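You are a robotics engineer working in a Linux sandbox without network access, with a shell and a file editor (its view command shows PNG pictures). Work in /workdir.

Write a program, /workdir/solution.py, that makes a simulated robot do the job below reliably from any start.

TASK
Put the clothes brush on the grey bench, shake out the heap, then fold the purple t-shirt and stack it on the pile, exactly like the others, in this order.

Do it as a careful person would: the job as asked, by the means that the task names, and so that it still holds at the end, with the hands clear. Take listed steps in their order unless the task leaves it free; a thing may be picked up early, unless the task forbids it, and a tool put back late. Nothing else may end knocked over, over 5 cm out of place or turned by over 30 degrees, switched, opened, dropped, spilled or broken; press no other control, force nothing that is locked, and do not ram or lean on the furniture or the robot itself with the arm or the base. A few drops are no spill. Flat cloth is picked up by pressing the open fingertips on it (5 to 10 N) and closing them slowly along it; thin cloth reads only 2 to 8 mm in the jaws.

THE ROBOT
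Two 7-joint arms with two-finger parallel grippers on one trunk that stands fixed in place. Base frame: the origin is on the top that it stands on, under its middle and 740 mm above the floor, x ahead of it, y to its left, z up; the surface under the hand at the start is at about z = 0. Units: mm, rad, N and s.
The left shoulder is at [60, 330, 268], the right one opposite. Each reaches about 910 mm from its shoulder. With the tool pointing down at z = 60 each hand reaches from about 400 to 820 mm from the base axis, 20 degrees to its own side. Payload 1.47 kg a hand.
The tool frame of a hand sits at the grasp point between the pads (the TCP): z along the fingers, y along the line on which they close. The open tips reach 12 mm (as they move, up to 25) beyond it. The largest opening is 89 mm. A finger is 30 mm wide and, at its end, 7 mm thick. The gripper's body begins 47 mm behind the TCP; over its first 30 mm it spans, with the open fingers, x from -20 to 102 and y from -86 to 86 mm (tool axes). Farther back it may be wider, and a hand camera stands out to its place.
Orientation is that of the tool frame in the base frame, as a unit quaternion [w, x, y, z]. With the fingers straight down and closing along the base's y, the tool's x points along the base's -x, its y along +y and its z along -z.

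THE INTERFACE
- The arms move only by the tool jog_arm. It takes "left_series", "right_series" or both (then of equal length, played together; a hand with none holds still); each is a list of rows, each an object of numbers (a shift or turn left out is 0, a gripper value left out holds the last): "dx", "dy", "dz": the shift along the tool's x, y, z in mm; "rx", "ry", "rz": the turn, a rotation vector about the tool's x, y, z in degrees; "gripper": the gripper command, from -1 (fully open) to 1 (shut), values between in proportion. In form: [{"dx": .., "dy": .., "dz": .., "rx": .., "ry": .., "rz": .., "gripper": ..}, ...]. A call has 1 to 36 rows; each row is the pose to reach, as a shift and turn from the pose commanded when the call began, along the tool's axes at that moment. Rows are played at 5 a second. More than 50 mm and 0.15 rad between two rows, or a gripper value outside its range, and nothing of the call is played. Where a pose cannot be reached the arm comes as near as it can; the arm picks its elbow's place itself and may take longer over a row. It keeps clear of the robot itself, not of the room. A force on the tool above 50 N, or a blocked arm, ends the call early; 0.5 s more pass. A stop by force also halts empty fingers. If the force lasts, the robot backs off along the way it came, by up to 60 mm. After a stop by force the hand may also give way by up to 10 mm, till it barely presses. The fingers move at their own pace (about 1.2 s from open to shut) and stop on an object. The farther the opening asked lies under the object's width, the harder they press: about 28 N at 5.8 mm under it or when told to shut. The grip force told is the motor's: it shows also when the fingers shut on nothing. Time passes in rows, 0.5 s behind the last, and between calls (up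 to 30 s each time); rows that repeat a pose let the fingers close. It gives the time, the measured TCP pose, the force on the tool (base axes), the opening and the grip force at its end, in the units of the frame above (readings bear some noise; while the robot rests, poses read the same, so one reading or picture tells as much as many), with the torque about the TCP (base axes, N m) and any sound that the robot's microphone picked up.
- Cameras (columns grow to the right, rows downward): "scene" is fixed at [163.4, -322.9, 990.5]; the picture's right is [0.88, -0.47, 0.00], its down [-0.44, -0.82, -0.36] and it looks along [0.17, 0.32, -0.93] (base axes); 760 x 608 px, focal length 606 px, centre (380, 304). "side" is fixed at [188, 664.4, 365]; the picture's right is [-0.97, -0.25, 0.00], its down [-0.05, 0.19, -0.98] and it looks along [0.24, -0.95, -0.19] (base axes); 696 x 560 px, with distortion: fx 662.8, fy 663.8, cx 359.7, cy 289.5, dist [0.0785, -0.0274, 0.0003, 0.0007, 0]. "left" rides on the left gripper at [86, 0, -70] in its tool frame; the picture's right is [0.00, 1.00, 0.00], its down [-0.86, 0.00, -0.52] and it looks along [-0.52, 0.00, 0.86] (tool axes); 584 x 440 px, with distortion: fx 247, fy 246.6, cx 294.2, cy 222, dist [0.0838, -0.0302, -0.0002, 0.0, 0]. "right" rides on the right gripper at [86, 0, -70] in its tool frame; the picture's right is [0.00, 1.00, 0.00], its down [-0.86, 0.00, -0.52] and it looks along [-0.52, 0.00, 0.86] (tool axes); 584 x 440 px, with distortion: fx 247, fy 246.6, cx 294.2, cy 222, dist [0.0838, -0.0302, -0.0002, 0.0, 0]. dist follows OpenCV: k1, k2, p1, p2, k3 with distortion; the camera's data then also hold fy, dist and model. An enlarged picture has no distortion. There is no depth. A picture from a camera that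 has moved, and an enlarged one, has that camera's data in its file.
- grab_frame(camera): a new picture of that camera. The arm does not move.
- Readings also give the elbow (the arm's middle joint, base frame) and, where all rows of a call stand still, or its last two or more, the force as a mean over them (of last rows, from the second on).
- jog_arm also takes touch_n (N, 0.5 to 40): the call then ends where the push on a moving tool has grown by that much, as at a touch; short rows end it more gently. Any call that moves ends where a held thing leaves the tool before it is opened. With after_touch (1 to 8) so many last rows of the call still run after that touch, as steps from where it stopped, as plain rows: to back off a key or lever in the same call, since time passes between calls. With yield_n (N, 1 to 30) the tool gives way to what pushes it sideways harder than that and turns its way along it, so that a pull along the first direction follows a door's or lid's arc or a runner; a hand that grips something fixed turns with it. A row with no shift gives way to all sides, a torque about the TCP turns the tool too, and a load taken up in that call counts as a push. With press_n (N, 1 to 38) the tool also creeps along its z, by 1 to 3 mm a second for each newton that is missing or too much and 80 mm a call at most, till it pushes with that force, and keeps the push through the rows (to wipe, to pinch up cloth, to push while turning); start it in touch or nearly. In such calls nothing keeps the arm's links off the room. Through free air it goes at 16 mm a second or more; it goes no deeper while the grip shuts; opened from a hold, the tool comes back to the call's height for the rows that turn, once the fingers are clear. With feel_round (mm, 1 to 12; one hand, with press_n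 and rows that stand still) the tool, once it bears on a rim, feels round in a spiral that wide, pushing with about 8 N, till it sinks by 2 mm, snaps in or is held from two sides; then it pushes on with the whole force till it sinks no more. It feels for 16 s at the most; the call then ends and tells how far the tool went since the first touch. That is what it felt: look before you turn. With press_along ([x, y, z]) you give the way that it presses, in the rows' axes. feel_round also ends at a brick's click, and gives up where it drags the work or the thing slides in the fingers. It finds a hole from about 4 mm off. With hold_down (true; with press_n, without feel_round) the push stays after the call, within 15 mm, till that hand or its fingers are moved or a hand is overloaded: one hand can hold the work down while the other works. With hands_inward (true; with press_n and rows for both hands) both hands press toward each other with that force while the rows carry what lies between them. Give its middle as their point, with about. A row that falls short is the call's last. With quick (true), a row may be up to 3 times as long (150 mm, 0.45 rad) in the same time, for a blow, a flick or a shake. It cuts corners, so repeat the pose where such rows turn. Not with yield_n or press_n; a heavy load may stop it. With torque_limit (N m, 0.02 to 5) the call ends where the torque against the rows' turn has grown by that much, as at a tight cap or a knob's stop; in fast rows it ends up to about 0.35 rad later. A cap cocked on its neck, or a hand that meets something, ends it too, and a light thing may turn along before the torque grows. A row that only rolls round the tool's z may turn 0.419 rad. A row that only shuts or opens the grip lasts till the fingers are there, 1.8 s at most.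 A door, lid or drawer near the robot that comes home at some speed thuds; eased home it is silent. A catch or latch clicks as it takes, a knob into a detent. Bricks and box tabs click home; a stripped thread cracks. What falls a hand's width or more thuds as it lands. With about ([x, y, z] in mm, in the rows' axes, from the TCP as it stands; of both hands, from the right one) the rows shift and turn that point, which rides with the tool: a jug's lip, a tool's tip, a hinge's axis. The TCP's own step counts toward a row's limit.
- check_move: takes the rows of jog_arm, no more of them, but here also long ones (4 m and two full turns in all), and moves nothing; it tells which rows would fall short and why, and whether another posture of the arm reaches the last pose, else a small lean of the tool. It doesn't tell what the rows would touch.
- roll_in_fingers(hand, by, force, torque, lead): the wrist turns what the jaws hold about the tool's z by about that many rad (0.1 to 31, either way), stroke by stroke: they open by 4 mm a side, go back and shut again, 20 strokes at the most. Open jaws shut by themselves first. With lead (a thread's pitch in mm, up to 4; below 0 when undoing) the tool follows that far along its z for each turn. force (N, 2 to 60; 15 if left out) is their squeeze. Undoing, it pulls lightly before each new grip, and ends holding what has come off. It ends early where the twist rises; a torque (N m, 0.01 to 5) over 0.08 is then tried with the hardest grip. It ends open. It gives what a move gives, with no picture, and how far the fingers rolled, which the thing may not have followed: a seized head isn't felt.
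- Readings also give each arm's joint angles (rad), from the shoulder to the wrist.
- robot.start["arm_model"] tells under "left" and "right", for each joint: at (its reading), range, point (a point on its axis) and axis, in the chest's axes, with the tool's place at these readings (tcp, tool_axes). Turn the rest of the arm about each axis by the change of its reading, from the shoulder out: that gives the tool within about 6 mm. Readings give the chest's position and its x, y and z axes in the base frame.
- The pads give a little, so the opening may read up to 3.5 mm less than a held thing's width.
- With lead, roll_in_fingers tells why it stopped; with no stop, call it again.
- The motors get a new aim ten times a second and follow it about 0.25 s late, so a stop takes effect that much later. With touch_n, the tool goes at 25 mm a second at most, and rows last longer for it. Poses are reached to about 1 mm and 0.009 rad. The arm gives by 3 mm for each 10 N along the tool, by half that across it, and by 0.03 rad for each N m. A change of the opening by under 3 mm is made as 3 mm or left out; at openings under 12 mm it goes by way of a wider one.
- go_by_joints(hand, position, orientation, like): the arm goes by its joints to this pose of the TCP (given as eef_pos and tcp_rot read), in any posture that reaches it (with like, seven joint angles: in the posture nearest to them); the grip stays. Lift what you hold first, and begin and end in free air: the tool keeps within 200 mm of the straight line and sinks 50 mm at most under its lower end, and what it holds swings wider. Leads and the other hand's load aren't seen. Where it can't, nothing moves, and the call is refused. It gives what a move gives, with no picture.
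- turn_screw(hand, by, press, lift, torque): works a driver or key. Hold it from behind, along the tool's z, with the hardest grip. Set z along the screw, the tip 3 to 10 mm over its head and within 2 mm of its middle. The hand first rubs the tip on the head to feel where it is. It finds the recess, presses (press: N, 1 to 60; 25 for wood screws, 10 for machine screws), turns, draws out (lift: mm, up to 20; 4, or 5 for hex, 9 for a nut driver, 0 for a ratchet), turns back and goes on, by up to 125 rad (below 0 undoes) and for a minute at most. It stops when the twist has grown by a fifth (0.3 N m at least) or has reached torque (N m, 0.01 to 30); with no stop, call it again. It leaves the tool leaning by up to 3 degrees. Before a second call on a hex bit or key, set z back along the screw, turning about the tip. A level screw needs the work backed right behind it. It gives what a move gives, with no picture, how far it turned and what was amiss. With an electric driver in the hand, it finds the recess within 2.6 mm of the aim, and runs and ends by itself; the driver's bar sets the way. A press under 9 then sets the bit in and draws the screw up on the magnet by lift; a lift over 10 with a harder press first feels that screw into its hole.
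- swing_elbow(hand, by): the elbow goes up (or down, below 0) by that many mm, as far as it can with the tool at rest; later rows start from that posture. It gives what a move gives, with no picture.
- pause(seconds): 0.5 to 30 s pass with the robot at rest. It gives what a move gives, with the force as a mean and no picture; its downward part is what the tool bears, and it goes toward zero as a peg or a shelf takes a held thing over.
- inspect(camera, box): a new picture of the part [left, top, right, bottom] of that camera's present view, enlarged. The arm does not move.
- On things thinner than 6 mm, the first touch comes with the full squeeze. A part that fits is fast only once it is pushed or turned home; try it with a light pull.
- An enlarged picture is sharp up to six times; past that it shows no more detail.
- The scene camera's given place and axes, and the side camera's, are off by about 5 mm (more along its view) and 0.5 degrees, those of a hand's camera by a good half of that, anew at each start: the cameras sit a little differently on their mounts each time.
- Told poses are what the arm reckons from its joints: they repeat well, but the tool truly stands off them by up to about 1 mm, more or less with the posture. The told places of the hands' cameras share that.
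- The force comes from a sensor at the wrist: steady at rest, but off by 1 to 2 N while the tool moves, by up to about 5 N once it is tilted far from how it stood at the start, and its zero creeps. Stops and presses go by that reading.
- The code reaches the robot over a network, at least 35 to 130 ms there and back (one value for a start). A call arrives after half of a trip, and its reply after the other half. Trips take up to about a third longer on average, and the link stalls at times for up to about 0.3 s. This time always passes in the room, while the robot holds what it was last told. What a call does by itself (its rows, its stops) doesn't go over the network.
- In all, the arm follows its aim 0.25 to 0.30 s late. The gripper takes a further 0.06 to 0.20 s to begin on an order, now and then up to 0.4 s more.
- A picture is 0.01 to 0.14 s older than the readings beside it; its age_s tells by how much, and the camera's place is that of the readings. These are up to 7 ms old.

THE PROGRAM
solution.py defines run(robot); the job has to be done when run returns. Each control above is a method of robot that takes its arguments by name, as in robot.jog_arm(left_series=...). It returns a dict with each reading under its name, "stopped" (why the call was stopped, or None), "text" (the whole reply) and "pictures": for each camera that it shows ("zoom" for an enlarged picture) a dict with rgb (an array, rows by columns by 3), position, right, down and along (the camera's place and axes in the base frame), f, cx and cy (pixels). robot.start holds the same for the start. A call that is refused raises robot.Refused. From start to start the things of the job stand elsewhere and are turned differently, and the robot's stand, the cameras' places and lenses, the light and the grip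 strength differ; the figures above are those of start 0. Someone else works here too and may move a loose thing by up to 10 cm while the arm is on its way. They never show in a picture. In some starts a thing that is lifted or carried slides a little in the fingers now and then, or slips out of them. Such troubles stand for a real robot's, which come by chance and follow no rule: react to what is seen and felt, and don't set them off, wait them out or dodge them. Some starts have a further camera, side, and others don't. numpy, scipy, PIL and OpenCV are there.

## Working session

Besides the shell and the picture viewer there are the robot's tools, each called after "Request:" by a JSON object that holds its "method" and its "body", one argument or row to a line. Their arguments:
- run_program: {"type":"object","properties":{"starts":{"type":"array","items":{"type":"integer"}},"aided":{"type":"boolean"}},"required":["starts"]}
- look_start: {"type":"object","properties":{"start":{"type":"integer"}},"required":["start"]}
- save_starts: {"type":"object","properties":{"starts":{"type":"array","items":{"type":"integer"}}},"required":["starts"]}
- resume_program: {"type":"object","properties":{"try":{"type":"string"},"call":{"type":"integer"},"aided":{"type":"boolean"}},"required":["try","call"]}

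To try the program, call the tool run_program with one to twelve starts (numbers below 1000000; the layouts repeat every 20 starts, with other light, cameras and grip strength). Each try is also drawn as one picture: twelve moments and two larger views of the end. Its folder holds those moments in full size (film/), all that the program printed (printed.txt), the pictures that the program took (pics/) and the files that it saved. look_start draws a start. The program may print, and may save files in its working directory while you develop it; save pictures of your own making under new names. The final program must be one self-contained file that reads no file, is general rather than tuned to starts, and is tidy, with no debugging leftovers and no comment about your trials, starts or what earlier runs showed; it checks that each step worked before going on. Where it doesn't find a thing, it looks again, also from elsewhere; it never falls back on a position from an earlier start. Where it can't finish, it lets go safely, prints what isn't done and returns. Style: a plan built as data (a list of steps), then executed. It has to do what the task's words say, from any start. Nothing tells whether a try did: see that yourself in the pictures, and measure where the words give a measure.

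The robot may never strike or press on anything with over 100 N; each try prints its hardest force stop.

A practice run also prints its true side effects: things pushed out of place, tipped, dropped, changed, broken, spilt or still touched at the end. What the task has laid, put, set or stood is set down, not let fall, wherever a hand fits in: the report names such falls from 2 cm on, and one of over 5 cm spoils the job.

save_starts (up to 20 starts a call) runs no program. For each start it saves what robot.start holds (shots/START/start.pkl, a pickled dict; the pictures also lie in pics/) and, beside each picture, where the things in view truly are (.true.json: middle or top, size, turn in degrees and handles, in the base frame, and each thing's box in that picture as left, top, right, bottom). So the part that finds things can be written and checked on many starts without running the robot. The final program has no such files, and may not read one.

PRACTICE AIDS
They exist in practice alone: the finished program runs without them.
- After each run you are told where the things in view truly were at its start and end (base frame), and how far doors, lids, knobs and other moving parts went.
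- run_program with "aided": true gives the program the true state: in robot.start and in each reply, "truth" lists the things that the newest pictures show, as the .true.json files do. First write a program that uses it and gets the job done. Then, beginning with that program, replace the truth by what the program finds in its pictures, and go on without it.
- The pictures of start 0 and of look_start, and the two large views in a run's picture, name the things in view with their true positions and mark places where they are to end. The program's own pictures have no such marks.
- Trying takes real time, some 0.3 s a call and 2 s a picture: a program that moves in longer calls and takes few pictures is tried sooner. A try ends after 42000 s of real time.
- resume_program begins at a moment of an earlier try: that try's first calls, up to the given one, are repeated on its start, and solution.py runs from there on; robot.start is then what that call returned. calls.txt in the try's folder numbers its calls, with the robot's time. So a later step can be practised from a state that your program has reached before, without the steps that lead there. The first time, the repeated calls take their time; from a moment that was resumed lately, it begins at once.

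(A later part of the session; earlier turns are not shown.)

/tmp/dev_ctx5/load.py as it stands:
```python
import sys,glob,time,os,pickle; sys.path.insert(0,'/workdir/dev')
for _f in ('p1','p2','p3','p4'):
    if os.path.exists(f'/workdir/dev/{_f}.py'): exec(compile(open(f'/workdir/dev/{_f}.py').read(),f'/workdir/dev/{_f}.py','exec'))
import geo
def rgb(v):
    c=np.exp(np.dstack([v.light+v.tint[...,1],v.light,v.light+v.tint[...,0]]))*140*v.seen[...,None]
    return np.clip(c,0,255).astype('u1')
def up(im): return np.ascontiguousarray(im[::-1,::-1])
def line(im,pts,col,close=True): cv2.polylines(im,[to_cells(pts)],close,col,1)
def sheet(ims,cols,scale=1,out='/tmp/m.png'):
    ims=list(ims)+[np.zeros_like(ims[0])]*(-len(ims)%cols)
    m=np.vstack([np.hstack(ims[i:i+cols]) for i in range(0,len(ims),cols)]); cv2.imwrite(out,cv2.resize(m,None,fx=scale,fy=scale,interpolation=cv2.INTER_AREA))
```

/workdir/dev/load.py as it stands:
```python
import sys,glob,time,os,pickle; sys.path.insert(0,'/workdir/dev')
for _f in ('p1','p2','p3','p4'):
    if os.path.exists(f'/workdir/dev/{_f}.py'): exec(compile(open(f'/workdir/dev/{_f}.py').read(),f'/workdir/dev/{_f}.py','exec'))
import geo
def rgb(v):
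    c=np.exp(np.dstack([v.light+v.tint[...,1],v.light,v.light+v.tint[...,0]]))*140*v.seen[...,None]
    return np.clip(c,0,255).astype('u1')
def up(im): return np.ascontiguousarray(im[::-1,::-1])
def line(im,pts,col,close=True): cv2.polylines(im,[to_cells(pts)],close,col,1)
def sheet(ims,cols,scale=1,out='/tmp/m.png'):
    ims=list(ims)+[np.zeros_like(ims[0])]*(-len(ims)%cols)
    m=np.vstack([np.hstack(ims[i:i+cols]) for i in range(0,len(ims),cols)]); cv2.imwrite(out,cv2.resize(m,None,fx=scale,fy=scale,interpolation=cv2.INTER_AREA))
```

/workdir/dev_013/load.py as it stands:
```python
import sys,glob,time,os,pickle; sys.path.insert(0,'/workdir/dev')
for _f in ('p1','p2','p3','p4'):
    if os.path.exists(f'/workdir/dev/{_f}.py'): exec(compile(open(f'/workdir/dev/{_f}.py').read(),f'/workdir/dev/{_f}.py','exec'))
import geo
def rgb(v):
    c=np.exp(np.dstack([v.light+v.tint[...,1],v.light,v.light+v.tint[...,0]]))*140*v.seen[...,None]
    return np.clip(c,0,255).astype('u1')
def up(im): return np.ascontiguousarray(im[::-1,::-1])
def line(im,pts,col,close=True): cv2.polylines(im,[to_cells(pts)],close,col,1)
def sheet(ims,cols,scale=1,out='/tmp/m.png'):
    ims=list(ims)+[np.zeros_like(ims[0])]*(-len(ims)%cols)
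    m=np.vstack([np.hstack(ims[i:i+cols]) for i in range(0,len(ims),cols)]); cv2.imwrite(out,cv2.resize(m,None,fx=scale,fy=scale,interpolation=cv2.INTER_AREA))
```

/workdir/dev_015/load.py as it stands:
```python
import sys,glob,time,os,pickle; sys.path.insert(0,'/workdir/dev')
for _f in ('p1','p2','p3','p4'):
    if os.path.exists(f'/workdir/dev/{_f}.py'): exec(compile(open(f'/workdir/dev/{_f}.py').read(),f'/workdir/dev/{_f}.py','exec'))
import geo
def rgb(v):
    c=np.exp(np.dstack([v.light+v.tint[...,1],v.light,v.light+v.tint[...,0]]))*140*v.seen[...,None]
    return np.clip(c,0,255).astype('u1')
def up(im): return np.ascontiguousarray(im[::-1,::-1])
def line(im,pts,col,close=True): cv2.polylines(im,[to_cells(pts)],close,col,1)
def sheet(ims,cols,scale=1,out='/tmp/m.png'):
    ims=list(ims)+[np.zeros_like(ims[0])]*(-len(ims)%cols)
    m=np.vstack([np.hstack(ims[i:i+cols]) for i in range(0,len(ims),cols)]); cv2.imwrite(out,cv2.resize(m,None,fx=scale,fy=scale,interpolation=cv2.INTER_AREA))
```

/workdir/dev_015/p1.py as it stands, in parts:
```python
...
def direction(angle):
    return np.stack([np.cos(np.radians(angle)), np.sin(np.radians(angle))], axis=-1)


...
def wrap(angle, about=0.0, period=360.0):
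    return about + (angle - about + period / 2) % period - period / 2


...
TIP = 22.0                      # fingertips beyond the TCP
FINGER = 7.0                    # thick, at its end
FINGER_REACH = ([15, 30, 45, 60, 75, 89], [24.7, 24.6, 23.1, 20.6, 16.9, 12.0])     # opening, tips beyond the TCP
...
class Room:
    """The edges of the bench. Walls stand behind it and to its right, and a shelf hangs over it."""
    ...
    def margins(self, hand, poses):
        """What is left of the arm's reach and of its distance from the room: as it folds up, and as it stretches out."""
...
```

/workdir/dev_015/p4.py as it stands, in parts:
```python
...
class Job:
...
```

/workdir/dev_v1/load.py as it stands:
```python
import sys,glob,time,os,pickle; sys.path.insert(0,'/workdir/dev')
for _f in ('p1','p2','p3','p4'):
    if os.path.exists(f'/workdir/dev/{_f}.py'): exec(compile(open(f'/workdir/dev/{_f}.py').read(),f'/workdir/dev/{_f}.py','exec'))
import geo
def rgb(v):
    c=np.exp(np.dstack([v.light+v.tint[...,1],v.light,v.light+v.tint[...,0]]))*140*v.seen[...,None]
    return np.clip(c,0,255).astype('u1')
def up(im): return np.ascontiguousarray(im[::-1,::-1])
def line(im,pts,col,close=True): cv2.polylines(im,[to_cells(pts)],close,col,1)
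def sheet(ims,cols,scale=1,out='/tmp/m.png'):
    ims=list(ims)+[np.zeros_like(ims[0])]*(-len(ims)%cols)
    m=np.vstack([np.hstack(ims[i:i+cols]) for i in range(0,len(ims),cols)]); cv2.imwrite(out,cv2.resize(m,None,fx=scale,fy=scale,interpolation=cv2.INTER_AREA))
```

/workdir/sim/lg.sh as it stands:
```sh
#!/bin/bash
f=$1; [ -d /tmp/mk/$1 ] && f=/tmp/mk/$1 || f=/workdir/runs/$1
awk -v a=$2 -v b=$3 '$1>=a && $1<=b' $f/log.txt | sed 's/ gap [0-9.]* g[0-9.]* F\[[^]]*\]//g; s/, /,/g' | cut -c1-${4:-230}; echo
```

```bash
cd /workdir && sim/lg.sh 015_start52 431 494 250; sim/lg.sh 015_start57 540 584 250
```

```text
 431.7   jog 3 {quick: True}  | r [311,-560,340,-43,22] e[-74,-213,507] q[-0.7,-0.8,-0.0,-0.0,0.0]
 431.7 < find (Box([331.2,-579.4],(341.2,274.0),7.0),44.0)
 431.7 > end_spots (Box([364.5,98.9],(355.4,298.2),91.8),1,62.0) 
 431.7 < end_spots {left: [459.3,204.2],right: [249.2,192.7]}
 431.7 > scoop ({left: [459.3,204.2],right: [249.2,192.7]},271.8,62.0,9.0,24.0) 
 433.7   jog 2 {quick: True}  | l [335,510,265,38,0] e[-11,261,549] q[-0.7,-0.5,0.1,0.1,0.0] | r [389,-364,287,-31,18] e[-89,-234,507] q[-0.5,-0.8,0.3,0.2,0.2]
 435.4 UNWIND right (-0.5,-0.8,0.3,2.5,0.3,1.1,0.2)
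 436.5   jog 2 {quick: True}  | l [357,473,247,33,0] e[-14,263,548] q[-0.7,-0.5,0.1,0.1,0.0] | r [380,-256,267,-27,17] e[-105,-240,499] q[-0.4,-0.8,0.5,0.4,0.4]
 437.4 UNWIND right (-0.4,-0.8,0.5,2.5,0.4,1.2,0.4)
 438.4   jog 2 {quick: True}  | l [373,433,229,28,-1] e[-15,268,549] q[-0.6,-0.5,0.2,0.2,0.0] | r [340,-157,244,-22,14] e[-120,-255,493] q[-0.2,-0.9,0.6,0.5,0.5]
 439.5 UNWIND right (-0.0,-0.8,0.5,2.5,0.4,1.1,0.6)
 441.2   jog 2 {quick: True}  | l [386,380,204,21,0] e[-20,271,549] q[-0.5,-0.5,0.3,0.2,0.0] | r [273,-77,216,-16,11] e[-109,-316,513] q[0.1,-0.7,0.7,0.5,0.7]
 442.3 UNWIND right (0.3,-0.7,0.5,2.5,0.3,1.1,0.9)
 443.9   jog 4 {quick: True}  | l [459,244,135,1,0] e[72,308,565] q[-0.3,-0.1,0.5,0.2,0.0] | r [247,232,135,2,0] e[199,-160,469] q[0.7,0.7,0.8,-0.5,1.5]
 446.4 UNWIND right (1.2,0.6,0.0,1.5,-0.0,1.2,1.2)
 447.7   jog 3 {}  | l [457,244,3,1,0] e[171,339,544] q[-0.3,0.2,0.5,0.0,0.2] | r [247,231,3,2,0] e[135,-106,450] q[1.2,0.7,0.0,-0.1,1.3]
 449.4   jog 5 {press_n: 6.0}  | l [458,243,-1,1,0] e[175,341,542] q[-0.3,0.2,0.4,0.0,0.2] | r [247,231,-2,2,0] e[135,-105,447] q[1.2,0.7,0.0,-0.1,1.3]
 453.5   jog 14 {}  | l [461,212,13,2,0] e[175,364,541] q[-0.6,0.3,0.7,0.6,-0.3] | r [250,203,11,1,1] e[133,-78,409] q[1.3,0.9,-0.0,-0.1,1.3]
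 453.5 SHOT 18 scoop
 453.5 > run_on_pile (212.1) 
 453.5 < run_on_pile (-198.0,108.0)
 457.7   jog 16 {}  | l [440,9,325,27,24] e[192,261,526] q[0.3,0.4,0.7,-0.3,1.3] | r [254,-85,325,25,-13] e[10,-465,529] q[1.1,-0.7,-0.3,0.1,0.4]
 459.0 UNWIND right (0.7,-0.6,0.0,2.3,0.2,1.4,0.2)
 464.2   jog 19 {}  | l [265,-234,394,95,21] e[202,209,500] q[0.5,0.5,0.7,0.4,2.7] | r [292,-442,394,96,0] e[67,-378,562] q[0.8,-0.2,-0.8,-0.3,-1.8]
 467.6 UNWIND right (-0.8,-0.2,0.6,1.7,-0.2,2.2,-2.1)
 472.0   jog 19 {}  | l [121,-500,392,76,90] e[200,113,416] q[0.8,1.0,1.0,0.5,1.5] | r [149,-708,395,96,0] e[80,-349,564] q[-1.1,-0.1,0.2,-0.6,-2.7]
 472.0 SHOT 19 hang
 479.9   jog 28 {}  | l [449,-461,174,76,48] e[184,74,355] q[1.1,1.1,-0.0,0.0,2.4] | r [479,-668,175,96,0] e[141,-425,538] q[-1.0,0.3,0.4,-0.1,-2.3]
 479.9 ===== square the shirt up real 138 min
 479.9 > edges_on_pile () 
 483.2   jog 9 {quick: True}  | l [389,300,273,58,0] e[-20,421,540] q[0.7,-0.6,-0.4,-0.2,1.3]
 485.8 UNWIND left (-0.2,-0.5,0.3,2.3,0.1,1.3,1.0)
 488.0   jog 4 {quick: True}  | l [272,589,310,51,0] e[-40,299,547] q[-0.5,-0.5,-0.3,-0.2,0.2]
 490.5   jog 9 {quick: True}  | r [329,-572,350,-27,19] e[21,-172,517] q[-1.2,-0.7,0.3,0.3,-0.5]
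 491.9 UNWIND right (-0.7,-0.7,-0.0,2.3,-0.0,1.2,-0.2)
 493.7   jog 2 {quick: True}  | r [311,-560,369,-43,22] e[-62,-207,510] q[-0.8,-0.8,0.0,0.0,-0.0]
 493.7 SHOT 20 see_packet
 493.7 TRUE {centre: [-10.0,-3.0],corners: [[-152.0,131.0],[-149.0,-152.0],[168.0,-118.0],[149.0,118.0]],top_z: 102.0,own_corners: [[151.0,44.0],[144.0,-67.0],[-12.0,23.0],[-5.0,118.0]],lies_open: 0.2,neck: [114.0,13.0]}
 493.7 TRUE pink [2.9,1.0] -1.0
 493.7 < edges_on_pile [-161.9,166.9,-154.1,130.0]
 493.7 PACKET Box([334.6,-587.1],(328.6,284.0),8.6)
 493.7 OP shoulders d 56.0
 493.7 > draw ([419.7,-488.0],[37.7,4.6]) 
 493.7 > pinch ({right: ([419.7,-488.0],-83.0)}) {top: 58.0,opening: 44}

 540.5 UNWIND right (-0.2,-0.8,0.0,2.5,-0.0,1.1,0.0)
 540.5 < find (Box([398.2,-398.4],(341.3,274.1),-14.0),44.0)
 540.5 > end_spots (Box([389.8,99.6],(352.2,302.9),93.5),1,62.0) 
 540.5 < end_spots {left: [498.8,197.1],right: [268.9,185.4]}
 540.5 > scoop ({left: [498.8,197.1],right: [268.9,185.4]},273.5,62.0,7.0,24.0) 
 541.6   jog 2 {quick: True}  | l [346,495,260,38,-1] e[-18,272,549] q[-0.6,-0.5,0.1,0.0,0.1] | r [368,-214,281,-7,17] e[-117,-315,507] q[0.0,-0.8,0.3,0.2,0.3]
 543.4 UNWIND right (0.8,-0.8,-0.3,2.5,-0.4,1.2,0.8)
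 545.5   jog 6 {quick: True}  | l [497,237,135,3,0] e[111,321,561] q[-0.3,-0.0,0.4,0.1,0.2] | r [264,225,135,4,0] e[121,-146,494] q[1.3,0.5,-0.0,-0.0,1.2]
 546.8   jog 3 {}  | l [498,238,3,3,0] e[198,344,531] q[-0.3,0.3,0.4,-0.1,0.3] | r [265,224,3,4,0] e[133,-109,454] q[1.3,0.7,-0.0,-0.0,1.2]
 548.4   jog 5 {press_n: 6.0}  | l [498,237,-1,3,0] e[202,344,529] q[-0.2,0.3,0.4,-0.1,0.3] | r [266,225,-2,4,0] e[134,-108,452] q[1.3,0.7,-0.0,-0.0,1.2]
 552.5   jog 14 {}  | l [501,207,13,4,0] e[198,366,529] q[-0.5,0.3,0.6,0.2,-0.0] | r [269,195,11,3,0] e[131,-94,435] q[1.3,0.8,-0.1,-0.1,1.2]
 552.5 SHOT 21 scoop
 552.5 > run_on_pile (232.1) 
 552.5 < run_on_pile (-198.0,108.0)
 556.1   jog 14 {}  | l [481,0,322,24,23] e[218,235,501] q[0.4,0.5,0.5,-0.3,1.2] | r [266,-83,324,21,-13] e[14,-464,530] q[1.1,-0.7,-0.3,0.0,0.5]
 557.4 UNWIND right (0.7,-0.6,0.0,2.3,0.2,1.4,0.3)
 560.6   jog 13 {}  | l [315,-38,393,76,10] e[193,246,521] q[0.4,0.4,0.5,0.3,2.3] | r [258,-263,394,76,0] e[37,-412,553] q[0.9,-0.4,-0.7,0.2,-0.9]
 561.4 UNWIND right (0.9,-0.4,-0.6,1.9,0.2,2.2,-0.9)
 563.1   jog 2 {}  | l [315,-40,393,77,18] e[157,270,543] q[0.3,0.2,0.5,0.3,2.1] | r [257,-264,394,76,0] e[36,-408,554] q[0.9,-0.4,-0.6,0.2,-0.9]
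 563.9 UNWIND right (0.8,-0.4,-0.6,1.9,0.2,2.2,-1.0)
 565.3   jog 4 {}  | l [313,-46,393,76,41] e[58,310,565] q[0.3,-0.2,0.4,0.5,1.8] | r [256,-271,394,76,0] e[33,-406,554] q[0.8,-0.4,-0.6,0.1,-1.0]
 566.1 UNWIND right (0.8,-0.4,-0.6,1.9,0.2,2.2,-1.0)
 567.3   jog 3 {}  | l [312,-58,394,77,55] e[9,325,561] q[0.3,-0.3,0.4,0.7,1.6] | r [254,-282,394,76,0] e[29,-406,554] q[0.8,-0.4,-0.6,0.1,-1.0]
 568.1 UNWIND right (0.8,-0.4,-0.6,1.9,0.1,2.2,-1.0)
 569.1   jog 2 {}  | l [306,-104,395,76,52] e[47,311,565] q[0.3,-0.2,0.4,0.7,1.7] | r [248,-327,394,76,0] e[19,-411,552] q[0.7,-0.4,-0.7,0.0,-1.1]
 569.9 UNWIND right (0.7,-0.4,-0.7,1.9,0.0,2.3,-1.1)
 570.8   jog 2 {}  | l [301,-148,395,76,49] e[91,292,562] q[0.3,-0.0,0.5,0.6,1.8] | r [243,-372,394,76,0] e[14,-417,549] q[0.7,-0.4,-0.7,-0.1,-1.2]
 573.3 UNWIND right (-0.1,-0.3,-0.1,1.9,-0.0,2.3,-1.5)
 575.5   jog 8 {}  | l [235,-237,394,77,34] e[174,217,518] q[0.6,0.4,0.6,0.4,2.3] | r [176,-463,393,76,0] e[-13,-330,557] q[-0.2,-0.4,-0.3,-0.2,-1.8]
 575.5 SHOT 22 hang
 583.3   jog 29 {}  | l [557,-318,172,76,28] e[236,120,385] q[0.8,1.0,0.2,-0.2,2.3] | r [499,-544,173,76,0] e[136,-357,555] q[-0.1,0.1,-0.3,0.0,-1.8]
 583.3 ===== square the shirt up real 157 min
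 583.3 > edges_on_pile () 
```

```bash
cd /workdir && grep -E 'FIT (16|19|9) ' runs/015_start57/log.txt runs/015_start42/log.txt | cut -c1-100; grep -B1 -E 'FIT 19 ' runs/015_start42/log.txt | cut -c1-300; python3 dev/crop.py 3 480 620 015_start42:l400:430:350:90:4 015_start52:r523.2:331:-579:7:66 015_start57:r622.8:398:-398:-14:66
```

```text
runs/015_start57/log.txt: 418.4 FIT 16 855.0 held [[80.7, -205.9], [647.7, -199.8]] up True ends [[5
runs/015_start57/log.txt: 452.3 FIT 19 952.1 held [[27.9, -128.1], [637.3, -149.4]] up False ends [[
runs/015_start42/log.txt: 360.1 FIT 16 609.1 held [[82.0, -151.7], [637.2, 153.5]] up True ends None
runs/015_start42/log.txt: 407.9 FIT 19 908.3 held [[51.9, -185.2], [635.2, -165.0]] up True ends [[5
 407.9 TRUE {centre: [442.0, 197.0], corners: [[204.0, -138.0], [639.0, -160.0], [648.0, 453.0], [254.0, 466.0]], top_z: 33.0, own_corners: [[224.0, -143.0], [639.0, -160.0], [741.0, 324.0], [362.0, 373.0]], lies_open: 0.8, neck: [431.0, 504.0]}
 407.9 FIT 19 908.3 held [[51.9, -185.2], [635.2, -165.0]] up True ends [[589.8, 461.0], [558.4, -132.1]] ((hem, 1), (hem, -1), (shoulder, 1), (shoulder, -1))
```

View /tmp/m.png

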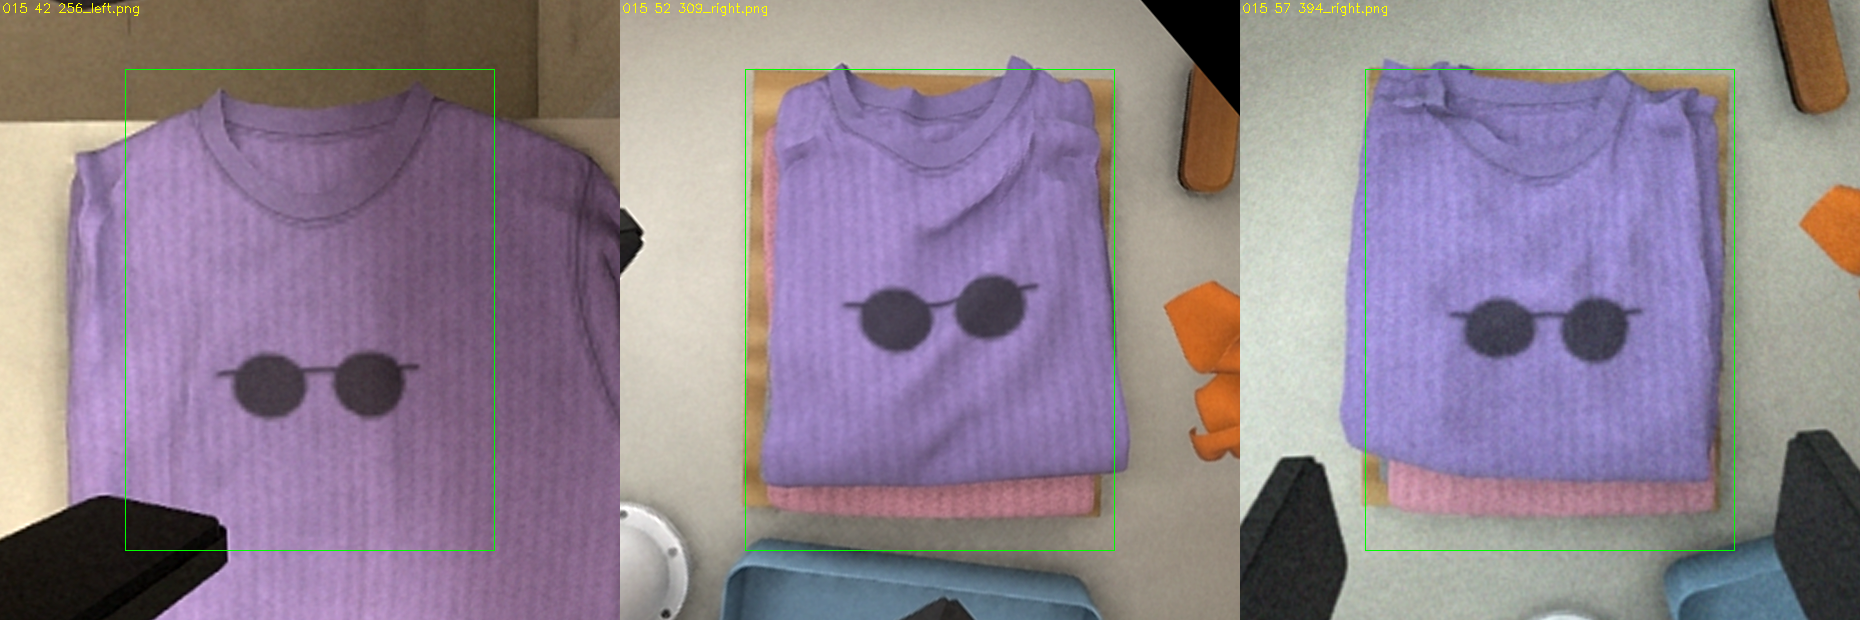

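```bash
cd /workdir && for s in 42 53 49 40 57; do echo "## $s"; awk '/===== fold the hem over/{f=1} f' runs/015_start$s/log.txt | awk '/> scoop \(\{right/{g=1} g' | head -12 | grep -v SHOT | sed 's/, /,/g' | cut -c1-560 | awk '/!!!|touch_n|see_collar/{print;exit} {print}' | head -9; done
```

```text
## 42
 483.7 > scoop ({right: [291.6,-132.1]},89.3,38.0,7.0,9.0) 
 485.9   jog 4 {quick: True}  | r [292,-161,135,-1,0] gap 58.4 g0.2 F[0.1,0.2,-0.1] e[-89,-328,526] q[0.1,-0.7,0.4,0.4,0.2]
 487.0 UNWIND right (-0.2,-0.8,0.7,2.8,0.7,1.1,0.0)
 488.4   jog 3 {}  | r [292,-161,8,-1,0] gap 58.4 g0.0 F[-0.1,-0.3,-0.4] e[16,-262,555] q[-0.4,-0.3,1.1,0.9,-0.1]
 490.0   jog 5 {press_n: 6.0}  | r [292,-161,3,-1,0] gap 59.2 g2.1 F[-1.5,-1.1,6.8] e[29,-264,557] q[-0.4,-0.3,1.2,0.9,-0.0]
 492.1   jog 10 {} stopped in row 7 (right hand): the force on the tool passed its limit at 61 N (the readings are from after the stop); the commanded pose is now the measured one | r [292,-143,6,-1,0] gap 13.6 g0.9 F[0.4,1.3,3.2] e[34,-270,558] q[-0.4,-0.2,1.1,0.9,-0.1]
 492.1 !!!!! fold the hem over Trouble('the arm was stopped: stopped in row 7 (right hand): the force on the tool passed its limit at 61 N (the readings are from after the stop); the commanded pose is now the measured one')
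## 53
 411.4 > scoop ({right: [285.3,-99.4]},91.5,38.0,7.0,9.0) 
 412.9   jog 3 {quick: True}  | r [284,-129,136,2,0] gap 58.0 g0.0 F[0.1,0.4,0.1] e[-67,-344,537] q[0.3,-0.6,0.4,0.4,0.3]
 414.2 UNWIND right (-0.1,-0.8,0.8,2.7,0.7,1.1,0.1)
 415.7   jog 3 {}  | r [285,-129,9,2,0] gap 58.0 g0.1 F[0.0,-0.1,0.0] e[25,-266,557] q[-0.3,-0.3,1.2,0.8,0.0]
 417.4   jog 5 {press_n: 6.0}  | r [284,-129,2,2,0] gap 58.7 g2.4 F[-2.1,-1.8,8.2] e[40,-269,559] q[-0.4,-0.2,1.2,0.8,0.1]
 419.5   jog 10 {} stopped in row 7 (right hand): the force on the tool passed its limit at 66 N (the readings are from after the stop); the commanded pose is now the measured one | r [287,-111,6,2,0] gap 14.0 g0.8 F[0.2,1.4,2.3] e[50,-274,560] q[-0.4,-0.2,1.2,0.8,0.0]
 419.5 !!!!! fold the hem over Trouble('the arm was stopped: stopped in row 7 (right hand): the force on the tool passed its limit at 66 N (the readings are from after the stop); the commanded pose is now the measured one')
## 49
 428.5 > scoop ({right: [255.9,134.5]},92.0,38.0,7.0,9.0) 
 430.1   jog 3 {quick: True}  | r [257,106,135,2,0] gap 57.6 g0.1 F[-0.2,-0.4,-0.1] e[93,-272,558] q[0.8,0.1,0.4,0.0,1.1]
 431.4   jog 3 {} stopped in row 3 (right hand): the force on the tool passed its limit at 125 N (the readings are from after the stop); the commanded pose is now the measured one | r [258,107,40,2,0] gap 57.6 g0.1 F[-0.4,0.1,0.4] e[133,-230,539] q[0.8,0.3,0.3,-0.1,1.1]
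 431.4 !!!!! fold the hem over Trouble('the arm was stopped: stopped in row 3 (right hand): the force on the tool passed its limit at 125 N (the readings are from after the stop); the commanded pose is now the measured one')
## 40
 410.1 > scoop ({right: [285.8,-179.6]},90.7,38.0,7.0,9.0) 
 412.2   jog 4 {quick: True}  | r [287,-209,135,0,0] gap 58.0 g0.1 F[-0.7,0.6,-0.6] e[-96,-307,521] q[-0.0,-0.7,0.4,0.4,0.1]
 414.3 UNWIND right (-0.4,-0.9,0.8,2.8,0.7,1.3,-0.2)
 415.5   jog 3 {}  | r [287,-208,10,0,0] gap 58.0 g0.0 F[-0.9,0.8,-0.8] e[-4,-233,542] q[-0.6,-0.4,1.1,1.0,-0.3]
 417.1   jog 5 {press_n: 4.0}  | r [287,-208,3,0,0] gap 58.4 g0.7 F[-2.4,0.5,3.7] e[10,-243,548] q[-0.5,-0.4,1.1,0.9,-0.3]
 419.8   jog 10 {}  | r [286,-186,9,1,0] gap 6.4 g18.9 F[-1.6,2.3,4.9] e[10,-250,550] q[-0.5,-0.4,1.1,1.0,-0.3]
 421.1   jog 3 {}  | r [286,-188,20,1,0] gap 6.0 g17.0 F[0.2,1.5,0.2] e[-51,-202,513] q[-0.5,-0.6,1.4,0.7,0.2]
 424.7   jog 5 {}  | l [505,-253,106,0,0] gap 3.9 g27.6 F[-0.5,0.1,-0.2] e[288,201,409] q[0.4,0.9,0.7,-0.4,1.0] | r [285,-261,107,0,0] gap 5.3 g27.5 F[0.4,0.3,0.3] e[-90,-277,520] q[-0.1,-0.7,0.8,0.1,0.4]
 426.3 UNWIND left (0.8,0.8,0.0,1.3,0.3,0.8,0.7)
## 57
 501.2 > scoop ({right: [291.4,-104.0]},94.0,38.0,7.0,9.0) 
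 503.3   jog 4 {quick: True}  | r [294,-133,136,4,0] gap 58.5 g0.0 F[-0.4,0.0,0.3] e[-61,-337,540] q[0.2,-0.6,0.4,0.4,0.3]
 505.2 UNWIND right (-0.1,-0.7,0.8,2.7,0.7,1.1,0.0)
 506.4   jog 3 {}  | r [294,-132,9,4,0] gap 58.5 g0.3 F[-0.2,0.1,0.9] e[43,-276,560] q[-0.3,-0.2,1.1,0.7,0.1]
 508.0   jog 5 {press_n: 6.0}  | r [294,-132,3,4,0] gap 58.8 g1.5 F[-1.1,-1.0,7.2] e[56,-278,561] q[-0.3,-0.1,1.1,0.6,0.1]
 510.6   jog 10 {}  | r [293,-111,7,4,0] gap 3.9 g22.8 F[0.3,0.0,4.4] e[61,-282,562] q[-0.3,-0.1,1.1,0.7,0.0]
 511.9   jog 3 {}  | r [292,-113,20,4,0] gap 3.9 g27.9 F[-0.5,0.2,0.2] e[44,-248,554] q[-0.7,-0.2,1.6,0.1,0.7]
 513.5   jog 5 {}  | l [526,-195,103,4,0] gap 3.9 g28.0 F[1.2,1.0,0.3] e[241,194,461] q[0.6,0.7,0.3,0.1,0.7] | r [291,-206,102,4,0] gap 3.9 g27.8 F[-0.3,0.6,0.1] e[-70,-259,526] q[-0.2,-0.6,1.0,0.2,0.4]
 517.3   jog 5 {}  | l [525,-329,145,4,8] gap 3.9 g27.7 F[0.5,0.8,0.0] e[243,128,387] q[0.8,1.0,0.2,0.1,0.9] | r [292,-339,145,4,0] gap 3.9 g28.2 F[-0.3,0.3,-0.2] e[-90,-401,515] q[0.4,-0.8,-0.1,-0.5,0.5]
```

```bash
cd /workdir && for s in 40 42 43 44 47 49 52 53 55 56 57 59; do echo -n "$s: "; grep -E '< find .*44.0\)$' runs/015_start$s/log.txt | awk '{printf "%s %s%s %s | ", $1,$4,$5,$8}' | sed 's/(Box(//g'; echo; done; cd dev; python3 - <<'E'
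from load import *
j=Job.__new__(Job); j.room=Room(-35,745,-993,387)
def need(hand,place,inward,bite,th,st):
    for lim in range(0,60,2):
        gaps=np.arange(min(bite+20,86),15.,-6.); slant=np.minimum(np.arcsin(th/(gaps+FINGER)),math.radians(st)); beyond=np.interp(gaps,*FINGER_REACH)-TIP
        back=gaps/2*np.cos(slant)+beyond*np.sin(slant); z=(gaps/2+FINGER)*np.sin(slant)+beyond*np.cos(slant); heading=wrap(inward-90,0,180)
        for tilt in (lim,-lim):
            poses=np.column_stack([place-np.outer(back,direction(inward)),z+abs(tilt)/4,np.tile([heading,0,tilt],(len(gaps),1)),np.sign(wrap(inward-heading))*np.degrees(slant),gaps])
            if np.min(j.room.margins(hand,poses))>=0: return tilt
for p in ((503,-234),(471,-222),(505,-170),(480,-234),(503,-215)): print(p,[need('left',np.array(p,float),90.5,38,7,st) for st in (9,7,5)])
for p in ((290,-242),(256,-238),(286,-180),(290,-132)): print(p,[need('right',np.array(p,float),90.5,38,7,st) for st in (9,7,5)])
for p in ((272,246),(272,230),(272,215),(272,200),(240,230)): print(p,[need('right',np.array(p,float),273,42,th,st) for th,st in ((13,24),(13,18),(10,18),(10,14))])
E
```

```text
40: 11.6 [356.8,-520.1], -2.5), | 398.4 [356.9,-520.0], -2.0), | 452.9 [357.0,-520.0], -2.0), | 
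42: 11.5 [404.6,-468.4], 16.5), | 472.8 [404.8,-468.5], 16.5), | 
43: 11.2 [347.1,-421.5], 4.0), | 760.6 [347.6,-423.2], 5.5), | 
44: 13.2 [369.2,-89.2], 11.0), | 
47: 11.5 [337.8,-465.0], -8.5), | 770.4 [337.5,-466.3], -7.5), | 
49: 14.9 [320.2,-86.0], -2.0), | 417.8 [320.4,-85.1], -2.0), | 
52: 12.1 [331.0,-578.0], 6.0), | 374.8 [331.6,-578.5], 6.5), | 431.7 [331.2,-579.4], 7.0), | 
53: 12.6 [382.4,-350.6], 18.5), | 396.0 [382.9,-352.4], 20.0), | 751.8 [395.1,-321.2], 23.0), | 
55: 10.8 [342.1,-356.8], 9.0), | 
56: 15.8 [316.1,-80.9], -11.5), | 740.1 [317.4,-79.3], -11.0), | 
57: 10.4 [398.0,-397.8], -14.5), | 487.7 [398.6,-398.2], -14.0), | 540.5 [398.2,-398.4], -14.0), | 
59: 13.6 [344.0,-554.5], -12.5), | 339.2 [343.8,-554.8], -12.5), | 660.4 [343.7,-554.8], -12.5), | 721.5 [343.6,-554.6], -12.5), | 
(503, -234) [28, 28, 24]
(471, -222) [14, 12, 10]
(505, -170) [4, 4, 2]
(480, -234) [22, 20, 18]
(503, -215) [18, 18, 16]
(290, -242) [-6, -6, -6]
(256, -238) [-14, -14, -14]
(286, -180) [-4, -4, -4]
(290, -132) [0, 0, 0]
(272, 246) [None, 2, 0, 0]
(272, 230) [6, 0, 0, 0]
(272, 215) [0, 0, 0, 0]
(272, 200) [0, 0, 0, 0]
(240, 230) [2, 0, 0, 0]
```

```bash
cd /workdir; wc -l dev/*.py sim/*.py
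```

```text
    12 dev/after.py
    17 dev/crop.py
   123 dev/dbg.py
     9 dev/dm.py
    18 dev/e1.py
    55 dev/e2.py
    51 dev/e3.py
   131 dev/e4.py
    47 dev/e5.py
    26 dev/e6.py
    57 dev/e7.py
    51 dev/e8.py
    31 dev/e9.py
     9 dev/ed.py
    31 dev/geo.py
    21 dev/hit.py
    14 dev/ikfit.py
    34 dev/kin.py
    66 dev/lib0.py
    12 dev/load.py
    13 dev/mont.py
   401 dev/p1.py
   183 dev/p2.py
   239 dev/p3.py
   687 dev/p4.py
    13 dev/pinches.py
    44 dev/replay.py
    16 dev/story.py
   184 sim/cloth.py
     3 sim/film.py
     3 sim/film3.py
   135 sim/jit.py
    47 sim/lab.py
   260 sim/mock.py
     9 sim/x1.py
    14 sim/x2.py
    25 sim/x3.py
    12 sim/x4.py
    20 sim/x5.py
    27 sim/x6.py
     8 sim/x7.py
     9 sim/x8.py
  3167 total
```

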